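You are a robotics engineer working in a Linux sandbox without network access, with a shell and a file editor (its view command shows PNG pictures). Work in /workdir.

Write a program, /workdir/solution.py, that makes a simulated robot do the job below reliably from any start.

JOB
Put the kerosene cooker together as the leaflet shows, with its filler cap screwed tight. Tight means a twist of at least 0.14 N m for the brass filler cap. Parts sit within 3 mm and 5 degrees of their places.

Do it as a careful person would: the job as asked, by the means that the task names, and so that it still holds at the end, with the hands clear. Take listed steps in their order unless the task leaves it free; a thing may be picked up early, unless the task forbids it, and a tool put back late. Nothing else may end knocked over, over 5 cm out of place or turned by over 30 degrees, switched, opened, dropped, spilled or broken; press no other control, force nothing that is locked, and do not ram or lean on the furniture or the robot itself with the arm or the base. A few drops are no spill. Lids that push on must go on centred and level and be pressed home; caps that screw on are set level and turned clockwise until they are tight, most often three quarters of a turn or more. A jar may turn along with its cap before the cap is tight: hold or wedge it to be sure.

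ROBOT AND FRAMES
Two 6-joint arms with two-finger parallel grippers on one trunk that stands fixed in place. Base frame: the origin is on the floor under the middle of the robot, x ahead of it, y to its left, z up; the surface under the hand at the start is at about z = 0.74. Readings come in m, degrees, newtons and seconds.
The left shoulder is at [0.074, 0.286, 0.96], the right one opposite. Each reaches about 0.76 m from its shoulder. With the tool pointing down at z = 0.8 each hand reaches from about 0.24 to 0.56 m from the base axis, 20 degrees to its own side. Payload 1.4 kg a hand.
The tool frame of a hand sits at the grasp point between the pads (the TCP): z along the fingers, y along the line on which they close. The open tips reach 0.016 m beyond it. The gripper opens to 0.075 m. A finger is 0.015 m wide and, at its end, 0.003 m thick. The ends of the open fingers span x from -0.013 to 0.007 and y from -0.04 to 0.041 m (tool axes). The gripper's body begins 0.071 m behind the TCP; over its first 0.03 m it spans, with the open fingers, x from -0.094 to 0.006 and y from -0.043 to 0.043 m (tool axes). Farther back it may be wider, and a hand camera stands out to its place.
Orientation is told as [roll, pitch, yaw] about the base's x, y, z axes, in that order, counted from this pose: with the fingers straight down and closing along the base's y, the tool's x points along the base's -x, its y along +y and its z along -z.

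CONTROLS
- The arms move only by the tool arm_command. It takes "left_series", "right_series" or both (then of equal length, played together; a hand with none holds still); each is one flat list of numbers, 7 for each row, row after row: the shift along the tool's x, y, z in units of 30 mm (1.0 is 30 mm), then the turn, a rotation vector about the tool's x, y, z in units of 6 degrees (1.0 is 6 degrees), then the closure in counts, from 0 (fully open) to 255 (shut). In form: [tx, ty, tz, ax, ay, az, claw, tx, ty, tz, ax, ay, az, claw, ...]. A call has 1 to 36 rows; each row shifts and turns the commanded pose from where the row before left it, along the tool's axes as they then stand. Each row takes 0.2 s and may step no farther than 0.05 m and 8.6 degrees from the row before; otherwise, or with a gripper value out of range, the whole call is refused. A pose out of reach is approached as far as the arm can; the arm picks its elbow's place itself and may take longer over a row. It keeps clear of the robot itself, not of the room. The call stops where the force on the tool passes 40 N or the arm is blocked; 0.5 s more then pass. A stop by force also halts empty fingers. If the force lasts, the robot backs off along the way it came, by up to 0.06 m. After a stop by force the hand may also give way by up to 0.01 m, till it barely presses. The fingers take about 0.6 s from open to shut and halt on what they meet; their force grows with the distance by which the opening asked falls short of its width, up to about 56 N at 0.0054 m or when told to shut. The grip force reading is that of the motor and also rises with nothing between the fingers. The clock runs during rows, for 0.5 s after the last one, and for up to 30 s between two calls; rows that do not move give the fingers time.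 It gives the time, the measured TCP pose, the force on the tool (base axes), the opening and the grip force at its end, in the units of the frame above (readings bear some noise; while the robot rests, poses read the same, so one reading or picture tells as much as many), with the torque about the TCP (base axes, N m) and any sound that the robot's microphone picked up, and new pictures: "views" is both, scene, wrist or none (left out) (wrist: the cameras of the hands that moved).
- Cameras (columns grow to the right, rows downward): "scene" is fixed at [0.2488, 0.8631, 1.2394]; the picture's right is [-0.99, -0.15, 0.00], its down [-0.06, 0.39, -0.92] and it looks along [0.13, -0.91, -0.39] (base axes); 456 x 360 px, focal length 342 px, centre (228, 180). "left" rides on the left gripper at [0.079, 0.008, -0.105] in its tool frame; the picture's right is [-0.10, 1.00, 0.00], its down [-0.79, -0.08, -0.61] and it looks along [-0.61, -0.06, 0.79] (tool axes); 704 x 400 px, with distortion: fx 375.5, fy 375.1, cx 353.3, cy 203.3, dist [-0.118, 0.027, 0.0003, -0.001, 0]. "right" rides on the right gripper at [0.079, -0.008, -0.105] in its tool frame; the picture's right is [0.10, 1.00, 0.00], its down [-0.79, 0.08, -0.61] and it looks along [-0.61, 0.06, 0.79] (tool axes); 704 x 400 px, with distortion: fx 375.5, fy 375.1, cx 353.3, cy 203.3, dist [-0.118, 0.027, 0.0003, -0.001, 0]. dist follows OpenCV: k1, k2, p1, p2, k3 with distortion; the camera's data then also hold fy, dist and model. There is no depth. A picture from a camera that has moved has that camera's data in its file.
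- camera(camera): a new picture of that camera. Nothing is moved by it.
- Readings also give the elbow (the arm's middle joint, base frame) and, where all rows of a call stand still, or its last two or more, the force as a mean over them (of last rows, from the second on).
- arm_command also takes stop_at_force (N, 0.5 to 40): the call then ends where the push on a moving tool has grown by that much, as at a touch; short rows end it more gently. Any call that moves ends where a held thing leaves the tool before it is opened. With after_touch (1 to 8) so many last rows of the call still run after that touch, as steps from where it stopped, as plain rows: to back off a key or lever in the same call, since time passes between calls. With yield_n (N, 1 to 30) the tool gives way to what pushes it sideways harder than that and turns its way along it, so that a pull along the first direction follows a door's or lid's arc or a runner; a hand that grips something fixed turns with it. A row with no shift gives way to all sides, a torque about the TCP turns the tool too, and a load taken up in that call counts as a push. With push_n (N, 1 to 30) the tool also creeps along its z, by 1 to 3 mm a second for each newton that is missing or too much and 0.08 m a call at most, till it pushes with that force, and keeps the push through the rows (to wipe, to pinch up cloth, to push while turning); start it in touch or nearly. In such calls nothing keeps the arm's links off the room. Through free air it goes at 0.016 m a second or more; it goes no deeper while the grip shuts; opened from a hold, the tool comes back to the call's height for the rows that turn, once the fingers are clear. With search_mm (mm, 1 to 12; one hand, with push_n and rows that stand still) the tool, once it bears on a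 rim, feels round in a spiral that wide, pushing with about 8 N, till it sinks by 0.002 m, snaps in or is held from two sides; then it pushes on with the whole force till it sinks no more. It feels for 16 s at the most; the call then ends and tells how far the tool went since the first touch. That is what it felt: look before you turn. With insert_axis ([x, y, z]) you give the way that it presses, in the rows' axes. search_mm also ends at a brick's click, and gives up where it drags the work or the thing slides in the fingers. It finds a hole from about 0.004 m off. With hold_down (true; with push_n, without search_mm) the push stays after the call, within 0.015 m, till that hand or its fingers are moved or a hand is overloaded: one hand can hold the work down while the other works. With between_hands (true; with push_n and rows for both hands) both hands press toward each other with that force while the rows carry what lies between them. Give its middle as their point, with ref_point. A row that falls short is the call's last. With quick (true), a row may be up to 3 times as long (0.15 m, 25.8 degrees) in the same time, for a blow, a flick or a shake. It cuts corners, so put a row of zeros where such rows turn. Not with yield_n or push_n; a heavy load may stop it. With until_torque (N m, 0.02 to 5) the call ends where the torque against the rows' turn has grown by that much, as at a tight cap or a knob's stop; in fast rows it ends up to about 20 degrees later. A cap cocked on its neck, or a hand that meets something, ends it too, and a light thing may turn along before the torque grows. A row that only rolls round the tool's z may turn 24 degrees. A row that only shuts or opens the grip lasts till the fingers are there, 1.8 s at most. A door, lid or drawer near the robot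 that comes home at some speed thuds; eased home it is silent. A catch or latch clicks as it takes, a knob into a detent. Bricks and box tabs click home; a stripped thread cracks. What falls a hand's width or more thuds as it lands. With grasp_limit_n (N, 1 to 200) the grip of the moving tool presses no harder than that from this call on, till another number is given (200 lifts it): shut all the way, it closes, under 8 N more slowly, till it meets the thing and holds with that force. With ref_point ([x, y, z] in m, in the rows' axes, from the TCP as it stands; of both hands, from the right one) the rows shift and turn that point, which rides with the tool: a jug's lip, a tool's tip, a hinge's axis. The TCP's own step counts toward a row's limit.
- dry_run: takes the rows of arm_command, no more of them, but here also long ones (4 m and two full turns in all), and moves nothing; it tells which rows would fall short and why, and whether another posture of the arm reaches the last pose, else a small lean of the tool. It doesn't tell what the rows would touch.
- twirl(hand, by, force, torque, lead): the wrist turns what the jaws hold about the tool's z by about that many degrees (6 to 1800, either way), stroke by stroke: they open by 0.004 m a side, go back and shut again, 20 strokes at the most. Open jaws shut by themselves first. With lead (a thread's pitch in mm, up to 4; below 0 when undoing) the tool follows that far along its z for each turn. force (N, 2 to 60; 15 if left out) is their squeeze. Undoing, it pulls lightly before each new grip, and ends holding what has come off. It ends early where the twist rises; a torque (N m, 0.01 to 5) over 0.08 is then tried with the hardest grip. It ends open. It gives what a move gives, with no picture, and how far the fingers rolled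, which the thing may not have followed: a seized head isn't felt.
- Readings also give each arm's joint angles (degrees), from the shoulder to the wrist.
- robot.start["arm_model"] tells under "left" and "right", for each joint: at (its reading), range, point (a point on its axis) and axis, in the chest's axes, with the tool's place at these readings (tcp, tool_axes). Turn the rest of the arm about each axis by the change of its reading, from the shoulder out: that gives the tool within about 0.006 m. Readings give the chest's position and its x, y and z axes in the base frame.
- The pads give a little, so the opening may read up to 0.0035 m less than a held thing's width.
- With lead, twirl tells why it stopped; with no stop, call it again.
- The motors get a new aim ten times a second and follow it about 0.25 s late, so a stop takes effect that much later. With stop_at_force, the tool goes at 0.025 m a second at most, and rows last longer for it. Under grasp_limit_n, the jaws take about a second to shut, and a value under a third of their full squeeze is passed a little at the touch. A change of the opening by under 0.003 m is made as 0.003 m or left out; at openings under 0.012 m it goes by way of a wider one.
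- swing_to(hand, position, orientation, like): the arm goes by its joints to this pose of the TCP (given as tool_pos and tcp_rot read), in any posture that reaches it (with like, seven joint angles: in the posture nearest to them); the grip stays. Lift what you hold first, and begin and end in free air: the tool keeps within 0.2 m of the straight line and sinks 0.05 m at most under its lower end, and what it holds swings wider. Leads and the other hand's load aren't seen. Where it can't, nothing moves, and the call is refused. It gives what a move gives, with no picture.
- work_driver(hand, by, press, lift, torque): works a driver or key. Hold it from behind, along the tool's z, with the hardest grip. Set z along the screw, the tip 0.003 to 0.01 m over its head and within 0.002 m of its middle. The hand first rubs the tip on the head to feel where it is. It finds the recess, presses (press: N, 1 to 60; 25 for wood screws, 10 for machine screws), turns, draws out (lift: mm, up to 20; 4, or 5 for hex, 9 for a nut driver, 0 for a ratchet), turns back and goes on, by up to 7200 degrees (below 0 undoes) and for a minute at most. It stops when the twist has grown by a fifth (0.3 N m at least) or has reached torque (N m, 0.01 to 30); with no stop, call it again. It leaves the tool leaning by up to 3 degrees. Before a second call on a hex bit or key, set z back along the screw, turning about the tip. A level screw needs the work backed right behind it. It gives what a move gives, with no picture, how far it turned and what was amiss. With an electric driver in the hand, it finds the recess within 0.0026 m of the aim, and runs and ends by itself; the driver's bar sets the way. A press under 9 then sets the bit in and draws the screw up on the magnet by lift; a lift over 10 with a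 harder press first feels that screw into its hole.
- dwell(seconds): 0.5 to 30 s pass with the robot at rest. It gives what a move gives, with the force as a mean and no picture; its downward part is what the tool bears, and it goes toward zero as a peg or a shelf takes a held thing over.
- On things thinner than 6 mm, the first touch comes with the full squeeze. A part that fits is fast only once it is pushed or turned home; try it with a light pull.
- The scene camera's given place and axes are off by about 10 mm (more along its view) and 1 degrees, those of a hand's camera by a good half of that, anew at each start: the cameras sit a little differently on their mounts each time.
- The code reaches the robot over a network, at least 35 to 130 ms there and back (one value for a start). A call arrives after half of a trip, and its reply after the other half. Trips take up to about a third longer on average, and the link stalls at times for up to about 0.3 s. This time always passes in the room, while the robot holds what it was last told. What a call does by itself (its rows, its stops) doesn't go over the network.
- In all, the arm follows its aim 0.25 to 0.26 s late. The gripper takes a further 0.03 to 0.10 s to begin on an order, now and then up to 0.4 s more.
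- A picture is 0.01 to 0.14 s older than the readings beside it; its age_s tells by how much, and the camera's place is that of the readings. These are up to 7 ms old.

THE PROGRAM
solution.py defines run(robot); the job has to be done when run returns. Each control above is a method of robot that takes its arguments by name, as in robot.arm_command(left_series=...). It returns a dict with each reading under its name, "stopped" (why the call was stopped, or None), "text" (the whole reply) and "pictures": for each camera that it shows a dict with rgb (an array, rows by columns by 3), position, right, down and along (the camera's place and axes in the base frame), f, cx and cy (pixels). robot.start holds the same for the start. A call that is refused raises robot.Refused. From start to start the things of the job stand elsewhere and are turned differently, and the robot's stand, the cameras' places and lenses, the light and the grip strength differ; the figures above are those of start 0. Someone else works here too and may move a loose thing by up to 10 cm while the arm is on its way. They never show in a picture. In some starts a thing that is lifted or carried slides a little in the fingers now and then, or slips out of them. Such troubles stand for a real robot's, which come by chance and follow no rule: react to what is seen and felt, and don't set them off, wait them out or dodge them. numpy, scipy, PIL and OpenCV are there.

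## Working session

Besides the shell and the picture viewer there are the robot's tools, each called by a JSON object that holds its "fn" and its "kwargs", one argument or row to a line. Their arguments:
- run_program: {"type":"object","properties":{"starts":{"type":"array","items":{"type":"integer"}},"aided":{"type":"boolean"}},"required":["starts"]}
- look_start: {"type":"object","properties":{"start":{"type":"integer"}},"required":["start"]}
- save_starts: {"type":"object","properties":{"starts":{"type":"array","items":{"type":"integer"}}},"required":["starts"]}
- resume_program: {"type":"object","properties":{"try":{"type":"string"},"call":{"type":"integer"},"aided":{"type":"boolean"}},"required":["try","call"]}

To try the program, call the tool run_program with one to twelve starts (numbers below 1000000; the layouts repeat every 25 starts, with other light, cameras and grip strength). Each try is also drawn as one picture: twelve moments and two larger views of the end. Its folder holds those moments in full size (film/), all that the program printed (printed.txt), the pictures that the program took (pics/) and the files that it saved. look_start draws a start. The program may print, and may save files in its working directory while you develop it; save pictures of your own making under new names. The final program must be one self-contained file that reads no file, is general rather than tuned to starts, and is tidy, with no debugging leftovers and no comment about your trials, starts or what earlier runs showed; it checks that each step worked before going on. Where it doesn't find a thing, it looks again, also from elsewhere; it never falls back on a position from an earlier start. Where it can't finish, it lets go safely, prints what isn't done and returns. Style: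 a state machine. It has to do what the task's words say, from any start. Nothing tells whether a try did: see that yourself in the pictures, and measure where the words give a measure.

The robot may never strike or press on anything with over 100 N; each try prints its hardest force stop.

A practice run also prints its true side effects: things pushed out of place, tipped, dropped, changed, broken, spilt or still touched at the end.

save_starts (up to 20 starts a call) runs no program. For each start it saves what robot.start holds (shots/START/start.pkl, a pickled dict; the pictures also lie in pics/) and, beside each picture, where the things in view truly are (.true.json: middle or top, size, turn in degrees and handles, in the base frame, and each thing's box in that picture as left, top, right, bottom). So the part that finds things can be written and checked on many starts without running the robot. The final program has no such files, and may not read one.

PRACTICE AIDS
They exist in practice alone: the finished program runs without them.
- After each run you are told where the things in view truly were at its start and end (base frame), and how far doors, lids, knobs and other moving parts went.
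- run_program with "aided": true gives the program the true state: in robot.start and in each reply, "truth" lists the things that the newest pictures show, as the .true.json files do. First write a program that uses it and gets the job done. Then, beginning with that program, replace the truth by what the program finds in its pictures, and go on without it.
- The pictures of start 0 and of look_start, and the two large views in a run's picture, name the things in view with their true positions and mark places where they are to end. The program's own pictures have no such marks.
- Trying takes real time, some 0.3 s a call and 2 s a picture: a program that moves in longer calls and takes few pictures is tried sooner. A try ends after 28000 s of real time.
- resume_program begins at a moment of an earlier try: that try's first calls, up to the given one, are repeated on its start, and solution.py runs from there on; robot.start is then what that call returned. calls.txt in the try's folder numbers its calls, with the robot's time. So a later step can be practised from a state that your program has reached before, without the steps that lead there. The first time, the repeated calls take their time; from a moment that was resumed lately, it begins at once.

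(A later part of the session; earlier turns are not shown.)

```bash
cd /workdir && cat src/h_job.py | tail -n +331
```

```text
        arm.creep(self.at_part(), 0.012)

    def pick(self):
        """Shuts the fingers and lifts the part."""
        arm, world, part, hold = self.arm, self.world, self.part, self.step.hold
        self.snap(arm.side)
        frame = world.frame_of(part)
        arm.grip()
        if not max(hold.thick - 4 * MM, 0.4 * hold.thick) < arm.width < hold.thick + 3 * MM:
            world.lose(part)
            arm.set_width(hold.opening)
            raise Trouble(f"the fingers did not close on the {part.kind} as they should")
        world.put(part, frame, SLID, arm.side)
        arm.way_out = 0.03 * UP
        arm.bear(hold.weight, self.middle)
        arm.back_off()
        self.snap(arm.side, part)
        return self.carry_over if self.aside is None else self.put_aside

    def put_aside(self):
        """Sets the part down on the board, to take it anew."""
        arm, part, place, self.aside = self.arm, self.part, self.aside, None
        if place is None:
            places = list(free_places(self.world, part, arm.side, inverse(part.base)))
            if not places:
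                raise Trouble(f"no place to set the {part.kind} down")
            place = min(places, key=lambda pair: pair[0])[1]
        self.park(self.helper)
        self.set_down(place)
        return self.next_step

    def carry_over(self):
        """Brings the part over its seat."""
        arm, world, part, hold = self.arm, self.world, self.part, self.step.hold
        room = Room(world, arm.side, hold.opening, skip=[part], alone=True)
        cost, frame = best_seating(room, part, self.seat(self.step), inverse(part.base))
        if not np.isfinite(cost):
            return self.put_aside
        self.way, self.misses = inverse(self.seat(self.step)) @ frame, 0
        self.park(self.helper)
        goals = world.joints_for(arm.side, np.array([self.over_seat(hold.clear + gap) for gap in (0.03, 0.015)]))
        arm.travel(goals[0 if in_reach(arm.side, goals[0], 2 * DEG) else 1])
        arm.rest()
        world.doubt(part, SLID)
        if self.snap(arm.side, part).scores.get(self.tank, SEEN) < 0.6 * SEEN and self.tank.missed >= 2:
            self.seek(self.tank)
            return self.carry_over
        arm.settle(self.over_seat(hold.clear + 0.008), 2 * MM)
        low = self.over_seat(hold.lead) @ part.base
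        if not self.watch(np.vstack([part.shape.marks(world.frame_of(part), 12), part.shape.marks(low),
                                     carry(low, part.shape.balls[part.shape.balls[:, 2] < 0.008, :3][:12])])):
            raise Trouble(f"the {part.kind} and its seat do not both show")
        return self.align

    def align(self):
        """Centres the part just over its seat, as both cameras see it."""
        arm, hold = self.arm, self.step.hold
        if self.offset(self.step)[1] > hold.lead + 0.02:
            arm.settle(self.over_seat(hold.clear + 0.004), 1.5 * MM)
            arm.way_out = hold.clear * UP
            arm.creep(self.over_seat(hold.lead + 0.006), 0.02)
            arm.resync()
        for _ in range(5):
            arm.settle(self.over_seat(hold.lead + 0.004))
            seen = self.measure(IN_HAND)
            aside, high, askew = self.offset(self.step)
            if seen == 2 and aside < MM and askew < 1.5 * DEG:
                break
        if not seen:
            raise Trouble(f"the {self.part.kind} does not show over its seat")
        return self.lower

    def lower(self):
        """Lets the part down; if it does not go home, lifts it to try again."""
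        arm, hold = self.arm, self.step.hold
        arm.way_out = (hold.clear + 0.01) * UP
        arm.creep(self.over_seat(0))
        for force in (2, 5):
            arm.press(hold.weight + force, self.middle)
            if self.measure(IN_HAND) and self.seated(self.step, 1.7 * MM):
                return self.release
        self.misses += 1
        if self.misses > 3:
            raise Trouble(f"the {self.part.kind} does not go home")
        arm.creep(self.over_seat(hold.lead + 0.005), 0.012)
        arm.resync()
        self.measure(SLID)
        return self.align

    def release(self):
        self.arm.bear(-self.step.hold.weight, self.middle)
        self.let_go(self.tank)
        return self.check

    def check(self):
        """Makes sure that the part has stayed in its seat."""
        part = self.part
        if not self.measure(IN_HAND) and not self.watch(part.shape.marks(self.world.frame_of(part))):
            self.world.lose(part)
            raise Trouble(f"the {part.kind} did not stay in its seat")
        if not self.seated(self.step, 2.5 * MM):
            raise Trouble(f"the {part.kind} sits askew")
        self.step.done = part.kind != "cap"
        return self.next_step

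    def screw(self):
        """Turns the cap clockwise, stroke by stroke, till it is down and the twist holds."""
        world, cap, hold = self.world, self.part, self.step.hold
        side, grasp, first, span = plan_strokes(world, cap, self.seat(self.step))
        arm = self.arms[side]

        def tools(start, end):
            angles = first - np.linspace(start, end, int(abs(end - start) / (7 * DEG)) + 2)
            return shift(z=self.offset(self.step)[1]) @ self.seat(self.step) @ spin(angles) @ grasp

        self.arm, self.grasp = arm, inverse(world.frame_of(cap)) @ tools(0, 0)[0]
        self.reach_part()
        self.watch(cap.shape.marks(world.frame_of(cap)), arm.solve(tools(0, span)[::-3]))
        force, twists = 28, []
        for stroke in range(20):
            arm.grip(force)
            for start, end in itertools.pairwise(np.linspace(0, span, 4)):
                arm.sweep(tools(start, end), 2)
                twists.append(arm.reply[side + "_moment"][2])
                if min(twists[-2:]) >= TIGHT:
                    break
            arm.sweep(tools(end, end))
            arm.set_width(hold.opening)
            world.doubt(cap, spread(0.2, 0.2, 0.7, 0.2, 0.2, 0))
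            if twists[-1] > TIGHT / 2:
                world.doubt(self.tank, spread(2, 2, 0, 0, 0, 3))
                force = min(force + 8, 60)
            if stroke % 2 or twists[-1] > TIGHT / 2:
                self.snap(self.helper, self.tank)
            if min(twists[-2:]) >= TIGHT:
                break
            arm.sweep(tools(end, 0))
        arm.back_off()
        self.measure(IN_HAND)
        if min(twists[-2:]) < TIGHT or self.offset(self.step)[1] > -CAP_TRAVEL / 3 or not self.seated(self.step):
            raise Trouble("the cap is not screwed down tight")
        self.step.done = True
        return self.next_step

    def inspect(self):
        """Looks at the finished cooker from both sides."""
        marks = np.vstack([step.thing.shape.marks(self.world.frame_of(step.thing), 5) for step in self.steps])
        for step in self.steps:
            self.world.doubt(step.thing, IN_HAND)
        for side in SIDES:
            self.park(other_side(side))
            self.look(side, marks, distance=0.3, elevation=35 * DEG, ignore=self.world.things)
        for step in self.steps:
            step.done = self.seated(step, 3 * MM, 5 * DEG)
        self.trouble = "not all parts sit in their places"
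        return self.finish

    def recover(self):
        """Gets the hands into the open after trouble, and goes on from what is known."""
        for arm in self.arms.values():
            arm.resync()
            arm.back_off()
        if self.board.base is None:
            return self.survey
        if self.world.held(self.arm.side):
            self.aside = None
            return self.put_aside if self.step.troubles % 2 == 0 else self.carry_over
        return self.next_step

    def finish(self):
        """Sets down what is held, takes the hands clear and tells what is not done."""
        chores = [arm.back_off for arm in self.arms.values()]
        if self.world.held(self.arm.side):
            self.aside = None
            chores.append(self.put_aside)
        for chore in chores + [functools.partial(self.park, side) for side in (self.arm.side, self.helper)]:
            try:
                chore()
            except (Trouble, self.refused) as trouble:
                print(f"While clearing up: {trouble}.")
        left = [step.thing.kind for step in self.steps if not step.done]
        print(f"Not done: {', '.join(left)}; {self.trouble}." if left else "The cooker is assembled, its cap tight.")


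def run(robot):
    Job(robot).run()
```

```bash
cd /workdir && cat src/c_vision.py src/e_arm.py
```

```text
# ---------------------------------------------------------------- pictures

DIRECTIONS = 12


def camera_pose(picture):
    axes = np.array([picture["right"], picture["down"], picture["along"]], float).T
    return pose(Rotation.from_matrix(axes).as_matrix(), picture["position"])


class Lens:
    def __init__(self, picture):
        self.focal = np.array([picture["f"], picture.get("fy", picture["f"])])
        self.centre = np.array([picture["cx"], picture["cy"]])
        self.distortion = np.array(picture.get("dist", np.zeros(5)), float)
        self.size = np.array(picture["rgb"].shape[1::-1])

    def project(self, points):
        depth = np.maximum(points[..., 2], MM)
        x, y = points[..., 0] / depth, points[..., 1] / depth
        k1, k2, p1, p2, k3 = self.distortion
        r = np.minimum(x * x + y * y, 4)
        gain = 1 + r * (k1 + r * (k2 + r * k3))
        bent = [x * gain + 2 * p1 * x * y + p2 * (r + 2 * x * x),
                y * gain + 2 * p2 * x * y + p1 * (r + 2 * y * y)]
        return np.stack(bent, -1) * self.focal + self.centre

    def rays(self, pixels):
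        matrix = np.array([[self.focal[0], 0, self.centre[0]], [0, self.focal[1], self.centre[1]],
                           [0, 0, 1]])
        flat = cv2.undistortPointsIter(np.asarray(pixels, float).reshape(-1, 1, 2), matrix,
                                       self.distortion, None, None, (3, 20, 1e-8)).reshape(-1, 2)
        return np.c_[flat, np.ones(len(flat))]

    def coarse_rays(self):
        """A ray for each square of four pixels."""
        return self.rays(grid((0.5, 0.5), self.size, 2))


class Sight:
    """What a camera can see past the robot's own hands and arms."""

    def __init__(self, lens):
        self.lens = lens
        self.depth = np.full(lens.size[::-1], 9, np.float32)

    def cover(self, pieces, rim):
        """Marks convex pieces, given by points in the camera's frame, with a rim in pixels."""
        for points in sorted(pieces, key=lambda piece: -piece[:, 2].min()):
            if points[:, 2].max() > 0.02:
                points = np.maximum(points, (-9, -9, 0.012))
                hull = cv2.convexHull(np.round(self.lens.project(points)).astype(np.int32))
                cv2.fillConvexPoly(self.depth, hull, points[:, 2].min())
                cv2.polylines(self.depth, [hull], True, points[:, 2].min(), 2 * rim + 1)

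    def place(self, pixels, border=3):
        """Rows and columns of pixels, and whether they lie in the picture."""
        inside = ((pixels >= border) & (pixels < self.lens.size - border - 1)).all(-1)
        spot = np.where(inside[..., None], pixels + 0.5, 0).astype(int)
        return spot[..., 1], spot[..., 0], inside

    def shows(self, points, border=3, depth=None):
        row, column, inside = self.place(self.lens.project(points), border)
        depth = self.depth if depth is None else depth
        return inside & (points[..., 2] > 0.03) & (points[..., 2] < depth[row, column])


class Outline:
    """Samples along a thing's visible edges, in the thing's own frame."""

    def __init__(self, points, tangents):
        self.points, self.tangents = points, tangents

    def __len__(self):
        return len(self.points)

    def pick(self, which):
        return Outline(self.points[which], self.tangents[which])

    def thinned(self, count):
        return self.pick(np.linspace(0, len(self) - 1, min(count, len(self))).astype(int))

    def drawn(self, lens, frame):
        pixels = lens.project(carry(frame, self.points))
        return pixels, unit(lens.project(carry(frame, self.points + 1e-4 * self.tangents)) - pixels)


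class View(Sight):
    """One picture, and the search for a model's edges in it."""

    def __init__(self, picture, side, joints):
        super().__init__(Lens(picture))
        self.side, self.joints, self.camera, self.scores = side, joints, None, {}
        self.colour = cv2.GaussianBlur(picture["rgb"].astype(np.float32), (0, 0), 0.6)
        self.maps = {}

    def sample(self, image, pixels):
        pixels = pixels.astype(np.float32)
        return cv2.remap(image, pixels[..., 0], pixels[..., 1], cv2.INTER_LINEAR,
                         borderMode=cv2.BORDER_REPLICATE)

    def outline(self, shape, frame, others=(), spacing=4):
        """The edges of a shape at a pose in the camera's frame, less what is hidden."""
        eye = inverse(frame)[:3, 3]
        step = max(spacing * length(eye - shape.middle) / self.lens.focal[0], MM)
        edges = Outline(*shape.edges(eye, step))
        edges = edges.pick(self.shows(carry(frame, edges.points)))
        for other, place in [(shape, frame), *others]:
            back = inverse(place)
            edges = edges.pick(~other.hides(carry(back @ frame, edges.points), back[:3, 3]))
        return edges

    def match(self, edges, frame, reach):
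        """For each sample the nearest clear edge across it: its plane, distance and weight."""
        pixels, along = edges.drawn(self.lens, frame)
        across = np.c_[-along[:, 1], along[:, 0]]
        steps = np.arange(-2 * reach - 2, 2 * reach + 3) / 2
        line = pixels[:, None] + steps[:, None] * across[:, None]
        colour = sum(self.sample(self.colour, line + k * along[:, None]) for k in (-1.5, 0, 1.5)) / 3
        slope = length(colour[:, 2:] - colour[:, :-2])
        before, here, after = slope[:, :-2], slope[:, 1:-1], slope[:, 2:]
        row, column, inside = self.place(line[:, 2:-2])
        free = inside & (self.depth[row, column] > carry(frame, edges.points)[:, 2:])
        contrast = here / (colour[:, 2:-2].mean(2) + 25) * ((here > before) & (here >= after) & free)
        steps = steps[2:-2]
        liked = np.minimum(contrast, 0.35) * np.exp(-0.5 * (steps / (0.6 * reach)) ** 2)
        best = np.arange(len(edges)), liked.argmax(1)
        bend = np.minimum(before[best] - 2 * here[best] + after[best], -1e-6)
        away = steps[best[1]] + np.clip(0.25 * (before[best] - after[best]) / bend, -0.25, 0.25)
        found = pixels + away[:, None] * across
        planes = np.cross(self.lens.rays(found), self.lens.rays(found + along))
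        planes *= self.lens.focal[0] / length(planes[:, :2])[:, None]
        return planes, away, np.clip((contrast[best] - 0.025) / 0.1, 0, 1)

    def edge_map(self, blur):
        """For each direction, how much an edge that runs that way stands out near each pixel."""
        if blur not in self.maps:
            scale = 32 * (cv2.GaussianBlur(self.colour.mean(2), (0, 0), 3) + 25)[..., None]
            dx, dy = (cv2.Scharr(self.colour, -1, *way) / scale for way in ((1, 0), (0, 1)))
            xx, xy, yy = (dx * dx).sum(2), (dx * dy).sum(2), (dy * dy).sum(2)
            slope = np.sqrt((xx + yy) / 2 + np.hypot((xx - yy) / 2, xy))
            bearing = np.arctan2(2 * xy, xx - yy) / 2
            grid = np.dstack(np.meshgrid(*map(np.arange, self.lens.size)))
            step = np.dstack([np.cos(bearing), np.sin(bearing)])
            crest = (slope >= self.sample(slope, grid + step)) & (slope > self.sample(slope, grid - step))
            free = self.depth > 0.15
            crest = crest * free * np.clip((slope - 0.02) / 0.06, 0, 1)
            layers = []
            for k in range(DIRECTIONS):
                layer = crest * np.maximum(np.cos(2 * (bearing - k * np.pi / DIRECTIONS)), 0) ** 4
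                layer = np.minimum(cv2.GaussianBlur(layer, (0, 0), blur) * blur * 2.5, 1)
                layers.append((layer - cv2.blur(layer, (31, 31))) * free)
            self.maps[blur] = np.round(100 * np.array(layers)).astype(np.int8)
        return self.maps[blur]

    def support(self, pixels, along, blur):
        """How well the picture's edges bear out samples at these pixels (about 0 to 1 each)."""
        layer = np.round(np.arctan2(along[..., 0], -along[..., 1]) / np.pi * DIRECTIONS).astype(int)
        row, column, inside = self.place(pixels)
        return self.edge_map(blur)[layer % DIRECTIONS, row, column] * inside / 100


def misfit(planes, points, frame):
    """Distances in pixels of points from their matched edges, and their slopes for a nudge."""
    seen = carry(frame, points)
    error = np.sum(planes * seen, 1) / seen[:, 2]
    slope = (planes - error[:, None] * UP) / seen[:, 2:] @ frame[:3, :3]
    return error, np.c_[slope, np.cross(points, slope)]


# ---------------------------------------------------------------- room to move, and moving

STICKING = np.array([0.3, 0.85, -0.8, 0.55, 0.55, 0.45]) * DEG
FADING = np.array([-1.5, -1.5, 1.25, 1.25, -1, -1, 0.8, 0.8, -0.6, -0.6, 0.35, 0.35, 0])
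STIFFNESS = np.array([80, 80, 80, 10, 10, 10.0])
JOINT_COST = np.array([0.4, 0.35, 0.3, 0.2, 0.2, 0.12])


def other_side(side):
    return SIDES[side == "left"]


def claw_for(width):
    return int(np.clip(255 * (1 - width / OPEN), 0, 255))


def in_reach(side, joints, margin=0.0):
    """Whether joints keep within their ranges, with the camera clear of the shoulder."""
    camera = carry(chain(side, joints)[0], CAMERA_AT)
    return (((joints > JOINT_LOW + margin) & (joints < JOINT_HIGH - margin)).all(-1)
            & (length((camera - SHOULDER[side])[..., :2]) > 0.125) & (camera[..., 0] > 0.12))


def arm_balls(world, side, joints):
    """Coarse balls round an arm and its hand."""
    fingers = np.array([(0, 0, 0, 0.02), (-0.02, 0, -0.04, 0.045)]) + (0, 0, 0, world.width[side] / 2)
    hand = np.vstack([HAND_BALLS, fingers])
    return np.vstack([link_balls(chain(side, joints)[1]),
                      np.c_[carry(world.tool(side, joints), hand[:, :3]), hand[:, 3]]])


class Room:
    """Measures how far one arm, with what it holds, stays from everything else."""

    def __init__(self, world, side, width=None, load=None, skip=(), alone=False):
        self.world, self.side = world, side
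        self.balls = hand_balls(world.width[side] if width is None else width)
        self.floor, held = world.floor(), world.held(side)
        loads = [(thing.shape, thing.base) for thing in held if thing not in skip]
        for shape, frame in loads + ([load] if load else []):
            self.balls = np.vstack([self.balls, np.c_[carry(frame, shape.balls[:, :3]), shape.balls[:, 3]]])
        self.things = [(thing.shape, inverse(world.frame_of(thing))) for thing in world.known()
                       if thing not in held and thing not in skip]
        other = other_side(side)
        self.other = arm_balls(world, other, world.joints[other])
        if alone:
            self.other = np.array([[*SHOULDER[other], 0.06]])
        boards = [world.frame_of(thing) for thing in world.known() if thing.kind == "board"]
        self.back = boards[0][:2, 3] + (0.2, -0.1) if boards else np.array([0.6, -0.2])

    def from_things(self, points, radius):
        gap = points[..., 2] - self.floor - radius
        for shape, back in self.things:
            local = carry(back, points)
            near = length(local - shape.middle) < shape.reach + radius + 0.04
            if near.any():
                gap[near] = np.minimum(gap[near], shape.distance(local[near]) - radius[near])
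        return gap

    def clearance(self, joints):
        """The least gap at each of a stack of joint readings; negative out of reach."""
        reached = in_reach(self.side, joints)
        gaps = np.full(len(joints), -1.0)
        if not reached.any():
            return gaps
        joints = joints[reached]
        links = link_balls(chain(self.side, joints)[1])
        hand = carry(self.world.tool(self.side, joints), self.balls[:, :3])
        points = np.concatenate([hand, links[..., :3]], 1)
        radius = np.broadcast_to(np.r_[self.balls[:, 3], links[0, :, 3]], points.shape[:2])
        x, y, z = np.moveaxis(points, -1, 0)
        behind = np.maximum(self.back[0] + 0.45 * (z - TABLE_TOP) - x, self.back[1] - y) - radius
        trunk = np.maximum(x - 0.16, z - 0.9) - radius
        gap = np.minimum(self.from_things(points, radius), np.minimum(behind + 0.02, trunk)).min(1)
        apart = length(points[:, ::3, None] - self.other[:, :3]) - self.other[:, 3] - radius[:, ::3, None]
        gaps[reached] = np.minimum(gap, apart.min((1, 2)) - 0.015)
        return gaps

    def route(self, goal, margin=0.02):
        """Joint readings to pass through on a clear way to a goal, with less margin if need be."""
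        for part in (1, 1, 0.7, 0.5, 0.3):
            way = self._route(goal, part * margin)
            if way is not None:
                return way
        raise Trouble(f"no clear way for the {self.side} arm")

    def _route(self, goal, margin):
        world, side = self.world, self.side
        ends = np.array([world.joints[side], goal])
        tools = world.tool(side, ends)
        allowed = np.minimum(self.clearance(ends) - 3 * MM, margin)
        nodes = [ends]
        for tool in tools:
            out = unit((tool[:3, 3] - SHOULDER[side]) * (1, 1, 0))
            raised = [pose(turn(np.cross(out, UP), pitch) @ tool[:3, :3], tool[:3, 3] + up * UP - back * out)
                      for up in (0.03, 0.07, 0.12, 0.18) for back, pitch in
                      ((0, 0), (0.06, 0), (0.13, 0), (0, 15 * DEG), (0.06, 30 * DEG))]
            strayed = pose(at=world.chance.uniform((-0.06, -0.06, 0.02), (0.06, 0.06, 0.2), (12, 3))) @ tool
            nodes.append(world.joints_for(side, np.vstack([raised, strayed])))
        mixes = ends[0] + world.chance.random((80, 1)) * (ends[1] - ends[0])
        nodes.append(mixes + world.chance.normal((0, -0.25, 0, -0.2, 0, 0), 0.3, mixes.shape))
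        nodes = np.vstack(nodes)

        def clear(joints):
            away = length(world.tool(side, joints)[:, None, :3, 3] - tools[:, :3, 3])
            away = np.maximum(away, 0.1 * abs(joints[:, None] - ends).max(-1))
            return self.clearance(joints) >= np.minimum((allowed + 0.25 * away).min(1), margin)

        nodes = nodes[clear(nodes) | (np.arange(len(nodes)) < 2)]
        cost = length((nodes[:, None] - nodes) * JOINT_COST) + 0.02
        checked = set()
        while True:
            before = dijkstra(cost, indices=1, return_predecessors=True)[1]
            if before[0] < 0:
                return None
            way = [0]
            while way[-1] != 1:
                way.append(before[way[-1]])
            for a, b in zip(way, way[1:]):
                if (a, b) not in checked:
                    checked.add((a, b))
                    if not clear(np.linspace(nodes[a], nodes[b], int(cost[a, b] / 0.012) + 2)[1:-1]).all():
                        cost[a, b] = cost[b, a] = np.inf
                        break
            else:
                return nodes[way[1:]]


class Arm:
    """Drives one arm to true poses, against the sticking of its joints."""

    def __init__(self, robot, world, side):
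        self.robot, self.world, self.side = robot, world, side
        self.claw, self.reply, self.way_out = 0, robot.start, None
        self.resync()

    @property
    def joints(self):
        return self.world.joints[self.side]

    @property
    def tool(self):
        return self.world.tool(self.side)

    @property
    def width(self):
        return self.world.width[self.side]

    def resync(self):
        self.aim = self.joints.copy()

    def note(self, reply):
        self.reply = reply
        self.world.note(reply)
        for thing in self.world.held(self.side):
            if self.width < 0.4 * HOLDS[thing.kind].thick:
                self.world.lose(thing)
                self.resync()
                raise Trouble(f"the {thing.kind} slipped out of the fingers")

    def play(self, path, **options):
        """Sends the arm through joint angles, one row each. False if it was held up."""
        path = np.vstack([self.aim, path])
        tools = chain(self.side, path)[0]
        rows = []
        for step in inverse(tools[:-1]) @ tools[1:]:
            twist = twist_of(step)
            count = int(max(length(twist[:3]) / 0.048, length(twist[3:]) / (8.4 * DEG))) + 1
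            for k in range(count):
                along = twist[:3] @ rotation(twist[3:] * k / count)
                rows.append([*along / count / 0.03, *twist[3:] / count / (6 * DEG), self.claw])
        for first in range(0, len(rows), 36):
            series = [float(value) for row in rows[first:first + 36] for value in row]
            self.note(self.robot.arm_command(**{self.side + "_series": series}, **options))
            if self.reply["stopped"]:
                self.resync()
                return False
        self.aim = path[-1]
        return True

    def glide(self, goal, pace=1.0):
        """Rows for an eased move in joint space."""
        far = length((goal - self.aim) * JOINT_COST)
        count = int(max(far / 0.03, abs(goal - self.aim).max() / (6 * DEG)) / pace) + 2
        along = np.arange(1, count + 1)[:, None] / count
        return self.aim + (along - 0.1 * np.sin(2 * np.pi * along)) * (goal - self.aim)

    def travel(self, goal, margin=0.02):
        """Goes to joint readings by a clear way."""
        laden = self.world.held(self.side)
        for _ in range(3):
            for node in Room(self.world, self.side).route(goal, margin):
                if not self.play(self.glide(node, 0.7 if laden else 1)) or self.behind() > 4 * DEG:
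                    self.resync()
                    break
            else:
                return
            margin += 0.01
        raise Trouble(f"the {self.side} arm is held up")

    def behind(self):
        return abs(self.aim - self.joints).max()

    def solve(self, tool):
        joints = self.world.joints_for(self.side, tool)
        if np.isnan(joints).any():
            raise Trouble(f"out of the {self.side} arm's reach")
        return joints

    def settle(self, tool, within=0.8 * MM, point=(0, 0, 0)):
        """Brings the tool to a pose in free air. A fading tremble frees the joints."""
        for _ in range(3):
            goal = self.solve(tool)
            self.play(np.vstack([self.glide(goal, 0.5), goal + FADING[:, None] * STICKING]))
            self.resync()
            if length(carry(self.tool, point) - carry(tool, point)) < within:
                break

    def effort(self, force, point):
        """How far the joints are to be told past their place to exert a force at a point."""
        return jacobian(self.side, self.aim).T @ np.r_[force, np.cross(point, force)] / STIFFNESS

    def bear(self, weight, point):
        """Takes up a weight that acts at a point, or with a negative one gives it off."""
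        aim = self.aim
        self.play(aim + self.effort(weight * UP, point) + FADING[8:, None] * STICKING)
        self.aim = aim

    def creep(self, tool, speed=0.008):
        """Moves straight to a pose, trembling so that the joints keep up."""
        start = self.world.tool(self.side, self.aim)
        step = twist_of(inverse(start) @ tool)
        count = int(max(length(step[:3]), 0.1 * length(step[3:])) / (0.2 * speed)) + 1
        along = np.minimum(np.arange(1, count + 5) / count, 1)
        path = self.solve(np.array([start @ nudge(part * step) for part in along]))
        tremble = np.where(np.arange(len(path)) % 4 < 2, 0.95, -0.95)
        return self.play(np.vstack([path + tremble[:, None] * STICKING,
                                    path[-1] + FADING[6:, None] * STICKING]))

    def press(self, force, point):
        """Presses down at a point for a moment, trembling, and lets the joints go slack again."""
        goal = self.aim + self.effort(-force * UP, point)
        self.play(goal + np.r_[1, 1, -1, -1, FADING[2:]][:, None] * STICKING)
        self.play(self.joints + FADING[8:, None] * STICKING)

    def sweep(self, tools, push=0.0):
        """Follows poses briskly while pushing down, and comes to rest free of the joints' friction."""
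        path = self.solve(tools)
        lead = 0.8 * abs(STICKING) * np.tanh(np.gradient(path, axis=0) / (0.05 * DEG))
        path = path + self.effort(-push * UP, tools[-1][:3, 3])
        if not self.play(np.vstack([path + lead, path[-1] + FADING[4:, None] * STICKING])):
            raise Trouble(f"the {self.side} hand is held up")

    def back_off(self):
        """Leaves a tight place by the way it came."""
        way, self.way_out = self.way_out, None
        if way is not None:
            self.creep(pose(at=way) @ self.tool, 0.025)
            self.resync()

    def set_width(self, width):
        self.claw = claw_for(width)
        self.rest()

    def grip(self, force=200):
        self.claw = 255
        self.play(np.tile(self.aim, (5, 1)), grasp_limit_n=force)

    def rest(self):
        self.play(self.aim[None])

    def photo(self):
        picture = self.robot.camera(camera=self.side)["pictures"][self.side]
        joints = solve_joints(self.side, camera_pose(picture) @ inverse(self.world.mount[self.side]))
        if not np.isnan(joints).any():
            self.world.move(self.side, joints)
        view = View(picture, self.side, self.joints.copy())
        self.world.cover_robot(view)
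        return view
```

```bash
cd /workdir && cat src/d_world.py
```

```text
# ---------------------------------------------------------------- the estimate of the world

BOARD_TOP = 0.752
TABLE_TOP = 0.740
UNSEEN_TOP = 0.91
OFFSET, SAG, STAND, MOUNT, FLEX = (slice(6 * k, 6 * k + 6) for k in range(5))
FLEX_SPREAD = spread(0.5, 0.5, 0.5, 0.13, 0.13, 0.13)
ARM_MEAN = np.r_[np.zeros(6), np.array([0, 1.3, 0.5, 4.5, 4.5, 0]) * DEG,
                 spread(0, 0, 0, 0, -0.6, 0), np.zeros(12)]
ARM_SPREAD = np.r_[np.array([0.8, 1, 1.2, 3, 2.2, 2.2]) * DEG,
                   np.array([0.01, 0.8, 1.2, 2, 2.5, 1]) * DEG,
                   spread(12, 3, 3, 0.4, 0.5, 0.2), spread(5, 5, 5.5, 0.4, 0.4, 0.4), FLEX_SPREAD]
SEEN = 0.3


class Fingers:
    """The edges of a hand's fingers at some opening, as its own camera sees them."""

    middle = leeway = np.zeros(3)
    round = False

    def __init__(self, width):
        self.width = width

    def edges(self, eye, step):
        points, tangents = [], []
        for sign, line in itertools.product((1, -1), FINGER_EDGES):
            start, end = on_finger(line, sign, self.width)
            along = np.linspace(0.1, 0.9, int(length(end - start) / step) + 2)[:, None]
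            points.append(start + along * (end - start))
            tangents.append(np.tile(unit(end - start), (len(along), 1)))
        return np.vstack(points), np.vstack(tangents)

    def hides(self, points, eye):
        return np.zeros(len(points), bool)


class Thing:
    """Something that the filter follows. It rides on its parent: None, a side or a thing."""

    def __init__(self, kind, block):
        self.kind, self.block, self.shape = kind, block, SHAPES.get(kind)
        self.parent = self.base = self.last_place = None
        self.missed = 0


class World:
    """A Kalman filter over the errors of both arms and the poses of all things."""

    def __init__(self, start):
        self.state, self.cover = np.zeros(0), np.zeros((0, 0))
        self.chance = np.random.default_rng(0)
        self.joints, self.width, self.things = {}, {}, []
        self.arm = {side: self._grow(ARM_MEAN, ARM_SPREAD) for side in SIDES}
        self.fingers = {side: self._thing("fingers") for side in SIDES}
        self.lens = {side: Lens(start["pictures"][side]) for side in SIDES}
        self.mount = {side: inverse(read_pose(start, side)) @ camera_pose(start["pictures"][side])
                      for side in SIDES}
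        self.note(start)
        for side in SIDES:
            self.put(self.fingers[side], self.tool(side), spread(0.4, 0.3, 0.4, 0.3, 0.3, 0.3), side)

    def _grow(self, mean, sigma):
        size = len(self.state)
        self.state, self.cover = np.r_[self.state, mean], np.pad(self.cover, (0, len(mean)))
        self.cover[size:, size:] = np.diag(sigma**2)
        return slice(size, len(self.state))

    def _thing(self, kind):
        return Thing(kind, self._grow(np.zeros(6), np.ones(6)))

    def add(self, kind):
        self.things.append(self._thing(kind))
        return self.things[-1]

    def known(self):
        return [thing for thing in self.things
                if thing.base is not None and getattr(thing.parent, "base", 0) is not None]

    def held(self, side):
        return [thing for thing in self.things if thing.parent == side]

    def floor(self):
        """How high things may reach whose places are not known."""
        missing = [thing for thing in self.things if thing.base is None]
        if not self.things or any(thing.kind in ("tank", "board") for thing in missing):
            return UNSEEN_TOP
        return max([BOARD_TOP + max(t.shape.height, t.shape.radius) for t in missing], default=TABLE_TOP)

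    def note(self, reply):
        """Takes in new readings."""
        for side in SIDES:
            joints = solve_joints(side, read_pose(reply, side))
            if np.isnan(joints).any():
                joints = np.delete(reply[side + "_joint angles"], 2) * DEG
                joints *= (-1, 1, 1, 1, 1, -1) if side == "left" else 1
            self.move(side, joints)
            self.width[side] = reply[side + "_width"]

    def move(self, side, joints):
        """An arm that has moved flexes in a new way."""
        moved = abs(joints - self.joints.get(side, joints)).max()
        self.joints[side] = joints
        if moved > 0.1 * DEG:
            flex, kept = self.flex(side), np.exp(-0.03 - moved / 0.4)
            self.state[flex] *= kept
            self.cover[flex] *= kept
            self.cover[:, flex] *= kept
            self.cover[flex, flex] += (1 - kept**2) * FLEX_SPREAD**2

    def flex(self, side):
        return np.arange(len(self.state))[self.arm[side]][FLEX]

    def put(self, thing, frame, sigma, parent=None):
        """Starts a thing's estimate anew."""
        thing.parent, thing.base = parent, inverse(self.frame_of(parent)) @ frame
        self.state[thing.block] = self.cover[thing.block] = self.cover[:, thing.block] = 0
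        self.doubt(thing, sigma)

    def doubt(self, thing, sigma):
        turns = not (thing.shape and thing.shape.round)
        self.cover[thing.block, thing.block] += np.diag(sigma**2 * (1, 1, 1, 1, 1, turns))

    def lose(self, thing):
        """Forgets a thing's pose, but for a hint of where to look first."""
        if thing.base is not None:
            thing.last_place = carry(self.frame_of(thing), thing.shape.middle)
        thing.parent = thing.base = None

    # Where things are, and how that changes with the state.

    def tool(self, side, joints=None):
        """The true pose of the tool at these readings of the joints."""
        errors = self.state[self.arm[side]]
        joints = (self.joints[side] if joints is None else joints) + errors[OFFSET]
        joints = joints + errors[SAG] * levers(side, joints)
        return self._stand(side) @ chain(side, joints)[0] @ nudge(errors[FLEX])

    def _stand(self, side):
        shoulder = pose(at=SHOULDER[side])
        return shoulder @ nudge(self.state[self.arm[side]][STAND]) @ inverse(shoulder)

    def joints_for(self, side, tool):
        errors = self.state[self.arm[side]]
        joints = solve_joints(side, inverse(self._stand(side)) @ tool @ inverse(nudge(errors[FLEX])))
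        return joints - errors[SAG] * levers(side, joints) - errors[OFFSET]

    def eye(self, side):
        """The camera in the tool's frame."""
        return self.mount[side] @ nudge(self.state[self.arm[side]][MOUNT])

    def camera(self, side, joints=None):
        return self.tool(side, joints) @ self.eye(side)

    def frame_of(self, what):
        if what is None:
            return np.eye(4)
        if what in SIDES:
            return self.tool(what)
        return self.frame_of(what.parent) @ what.base @ nudge(self.state[what.block])

    def _motion(self, what):
        """Twists in the base frame for each entry of the state."""
        if isinstance(what, Thing):
            twists = self._motion(what.parent)
            twists[:, what.block] = adjoint(self.frame_of(what))
            return twists
        twists = np.zeros((6, len(self.state)))
        if what is not None:
            own = twists[:, self.arm[what]]
            joints = self.joints[what] + self.state[self.arm[what]][OFFSET]
            own[:, OFFSET] = jacobian(what, joints)
            own[:, SAG] = own[:, OFFSET] * levers(what, joints)
            own[:, STAND], own[:, FLEX] = adjoint(pose(at=SHOULDER[what])), adjoint(self.tool(what))
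        return twists

    def _in_view(self, view, thing):
        """A thing's pose in a view, and its nudge for each entry of the state."""
        camera, frame = self.camera(view.side), self.frame_of(thing)
        eye = self._motion(view.side)
        eye[:, self.arm[view.side]][:, MOUNT] = adjoint(camera)
        return inverse(camera) @ frame, adjoint(inverse(frame)) @ (self._motion(thing) - eye)

    def unsure(self, thing, other, point):
        """The standard deviation of a point of one thing, seen from another."""
        twists = self._motion(thing) - self._motion(other)
        slope = twists[:3] - skew(carry(self.frame_of(thing), point)) @ twists[3:]
        return np.sqrt(np.linalg.eigvalsh(slope @ self.cover @ slope.T)[-1])

    # Pictures.

    def cover_hand(self, sight, side, back, rim=4, width=None):
        width = self.width[side] if width is None else width
        pieces = [on_finger(piece, sign, width) for piece in FINGER_PIECES for sign in (1, -1)]
        sight.cover([carry(back, piece) for piece in pieces + [PALM]], rim)

    def cover_robot(self, view):
        other = SIDES[view.side == "left"]
        back = inverse(self.camera(view.side))
        balls = np.vstack([link_balls(chain(other, self.joints[other])[1]),
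                           np.c_[carry(self.tool(other), HAND_BALLS[-7:, :3]), HAND_BALLS[-7:, 3]]])
        view.cover([carry(back, ball[:3]) + 0.8 * ball[3] * BOX_SIGNS for ball in balls], 2)
        self.cover_hand(view, other, back @ self.tool(other), 3)
        self.cover_hand(view, view.side, inverse(self.eye(view.side)))

    def outline(self, view, thing, frame=None):
        back = inverse(self.camera(view.side, view.joints))
        frame = back @ (self.frame_of(thing) if frame is None else frame)
        others = [] if thing.kind == "fingers" else [
            (other.shape, back @ self.frame_of(other)) for other in self.known() if other is not thing]
        return view.outline(thing.shape, frame, [pair for pair in others
                                                 if may_hide(*pair, thing.shape, frame)])

    def _smear(self, view, outlines):
        """Pixels and directions of samples, and the main ways in which they may be off."""
        root = np.linalg.cholesky(self.cover + 1e-14 * np.eye(len(self.cover)))
        pixels, along, moves = [], [], []
        for thing, edges in outlines.items():
            frame, slope = self._in_view(view, thing)
            here, way = edges.drawn(view.lens, frame)
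            steps = [view.lens.project(carry(frame @ nudge(1e-5 * e), edges.points)) for e in np.eye(6)]
            moves.append(np.moveaxis(np.array(steps) - here, 0, -1) / 1e-5 @ (slope @ root))
            pixels.append(here)
            along.append(way)
        pixels, along, moves = map(np.concatenate, (pixels, along, moves))
        across = along[:, :1] * moves[:, 1] - along[:, 1:] * moves[:, 0]
        squares, ways = np.linalg.eigh(across.T @ across / len(across))
        ways, sizes = ways[:, :-7:-1], np.sqrt(abs(squares[:-7:-1]))
        return pixels, along, moves @ ways, root @ ways, sizes

    def _guesses(self, view, outlines):
        """Changes of the state that bring outlines roughly on to the picture's edges."""
        total = sum(map(len, outlines.values()))
        few = {thing: edges.thinned(max(16, 220 * len(edges) // total)) for thing, edges in outlines.items()}
        pixels, along, moves, steps, sizes = self._smear(view, few)
        if sizes[0] < 1.3:
            return [0]
        tried, grain = np.zeros((1, 6)), 1.25
        for blur, count, kept in ((4, 2500, 40), (2, 1600, 16), (2, 800, 3)):
            tried = np.repeat(tried, count // len(tried), 0)
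            tried += self.chance.normal(size=tried.shape) * grain * (sizes > 0.5)
            placed = pixels + np.einsum("nij,kj->kni", moves, tried)
            score = view.support(placed, along, blur).mean(1) - 0.002 * np.sum(tried**2, 1)
            best, order = [], np.argsort(-score)
            while len(order) and len(best) < kept:
                best.append(tried[order[0]])
                order = order[length((tried[order] - best[-1]) * sizes) > blur]
            tried, grain = np.array(best), np.minimum(blur / np.maximum(sizes, 1e-6), 0.7)
        return list(tried @ steps.T)

    def _refine(self, view, things, prior, reaches):
        """Iterated update from the present state; gives the new covariance."""
        for reach in reaches:
            if reach in (reaches[0], 3):
                outlines = {thing: self.outline(view, thing) for thing in things}
            matches = {thing: view.match(edges, self._in_view(view, thing)[0], reach)
                       for thing, edges in outlines.items() if len(edges)}
            for _ in range(2):
                weight, pull = np.zeros_like(self.cover), np.zeros_like(self.state)
                for thing, (planes, _, trust) in matches.items():
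                    frame, slope = self._in_view(view, thing)
                    error, rate = misfit(planes, outlines[thing].points, frame)
                    blur = 0.4**2 + (0.25 * MM * view.lens.focal[0] / length(frame[:3, 3])) ** 2
                    trust = trust / (1 + (error / (0.3 * reach)) ** 2) / blur
                    trust *= min(0.5, 50 / len(trust))
                    # The model's width and height are a little unsure, and so say little of distance.
                    sizes = rate[:, :3] * outlines[thing].points * thing.shape.leeway
                    sizes = np.c_[sizes[:, :2].sum(1), sizes[:, 2]]
                    weighted = rate.T * trust
                    weighted -= weighted @ sizes @ np.linalg.solve(
                        np.eye(2) + sizes.T * trust @ sizes, sizes.T * trust)
                    weight += slope.T @ (weighted @ rate) @ slope
                    pull += slope.T @ (weighted @ error)
                cover = np.linalg.solve(np.eye(len(pull)) + self.cover @ weight, self.cover)
                self.state = prior + cover @ (weight @ (self.state - prior) - pull)
        return (cover + cover.T) / 2, outlines

    def _fit(self, view, outlines):
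        """Updates the estimate with a group of things; gives each one's score."""
        prior, results = self.state.copy(), []
        for guess in self._guesses(view, outlines):
            self.state = prior + guess
            cover, fitted = self._refine(view, list(outlines), prior, (5, 3, 2))
            marks = {thing: view.support(*edges.drawn(view.lens, self._in_view(view, thing)[0]), 1)
                     for thing, edges in fitted.items()}
            scores = {thing: mark.sum() / max(len(mark), 0.7 * len(outlines[thing]))
                      for thing, mark in marks.items()}
            change = self.state - prior
            surprise = change @ np.linalg.solve(self.cover + 1e-14 * np.eye(len(prior)), change)
            merit = np.average(list(scores.values()), weights=list(map(len, outlines.values())))
            results.append((merit - 0.002 * surprise, self.state, cover, scores, surprise))
        _, state, cover, scores, surprise = max(results, key=lambda result: result[0])
        good = {thing: edges for thing, edges in outlines.items() if scores[thing] >= SEEN}
        self.state = prior
        if len(good) == len(outlines) and surprise < 60:
            self.state, self.cover = state, cover
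            return scores
        scores = dict.fromkeys(scores, 0.0) | {t: s for t, s in scores.items() if s < SEEN}
        if len(good) == len(outlines) > 1:
            for thing in sorted(good, key=lambda thing: -len(good[thing])):
                scores |= self._fit(view, {thing: good[thing]})
        elif 0 < len(good) < len(outlines):
            scores |= self._fit(view, good)
        return scores

    def fit_fingers(self, view):
        """Finds where the camera sits on its hand, from the open fingers in a bare view."""
        fingers = self.fingers[view.side]
        fingers.shape = Fingers(self.width[view.side])
        return self._fit(view, {fingers: self.outline(view, fingers)})[fingers] >= SEEN

    def observe(self, view, things=None):
        """Updates the estimate from a view, which gets a score for each thing that should show."""
        before = self.state.copy(), self.cover.copy()
        scores = self._observe(view, self.known() if things is None else list(things))
        fixed = [thing for thing in scores if thing.kind in ("tank", "board")]
        if fixed and max(scores[thing] for thing in fixed) < 0.4:
            first = self.state, self.cover
            self.state, self.cover = before
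            flex = self.flex(view.side)
            self.cover[flex, flex] += (5 * FLEX_SPREAD) ** 2
            again = self._observe(view, list(scores))
            if sum(again.values()) > 1.2 * sum(scores.values()):
                scores = again
            else:
                self.state, self.cover = first
        for thing in self.known():
            thing.base = thing.base @ nudge(self.state[thing.block])
            self.state[thing.block] = 0
        view.camera = self.camera(view.side)
        view.scores |= scores

    def follow(self, view, thing):
        """Whether a thing shows in a view, where it is thought to be or a little off."""
        for sigma in (spread(3, 3, 3, 3, 3, 3), spread(7, 7, 7, 8, 8, 8)):
            if not 0 <= view.scores.get(thing, -1) < SEEN:
                break
            before = self.cover.copy()
            self.doubt(thing, sigma)
            self.observe(view, [thing])
            if view.scores[thing] < SEEN:
                self.cover = before
        return view.scores.get(thing, 0) >= SEEN

    def recall(self, views):
        """Updates the estimate from earlier views of things that have not moved since."""
        now = dict(self.joints)
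        for view in views:
            self.move(view.side, view.joints)
            self.observe(view)
        for side in SIDES:
            self.move(side, now[side])

    def _observe(self, view, waiting):
        """Fits things in groups, those first whose place in the picture is best known."""
        scores = {}
        while True:
            outlines = {thing: self.outline(view, thing) for thing in waiting}
            outlines = {thing: edges for thing, edges in outlines.items() if len(edges) >= 14}
            if not outlines:
                return scores
            smear = {thing: self._smear(view, {thing: edges.thinned(24)})[-1][0]
                     for thing, edges in outlines.items()}
            limit = max(1.5, 1.4 * min(smear.values()))
            scores |= self._fit(view, {t: edges for t, edges in outlines.items() if smear[t] <= limit})
            waiting = [thing for thing in outlines if thing not in scores]


def read_pose(reply, side):
    rot = Rotation.from_euler("xyz", reply[side + "_tcp_rot"], degrees=True).as_matrix()
    return pose(rot @ DOWN, reply[side + "_tool_pos"])


def may_hide(shape, frame, other, other_frame):
    """Whether one shape might stand before another; both poses are in a camera's frame."""
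    a, b = carry(frame, shape.middle), carry(other_frame, other.middle)
    sizes = np.array([shape.reach / length(a), other.reach / length(b)])
    return (length(a) - shape.reach < length(b) + other.reach
            and (sizes.max() >= 1 or angle_between(a, b) < np.arcsin(sizes).sum()))
```

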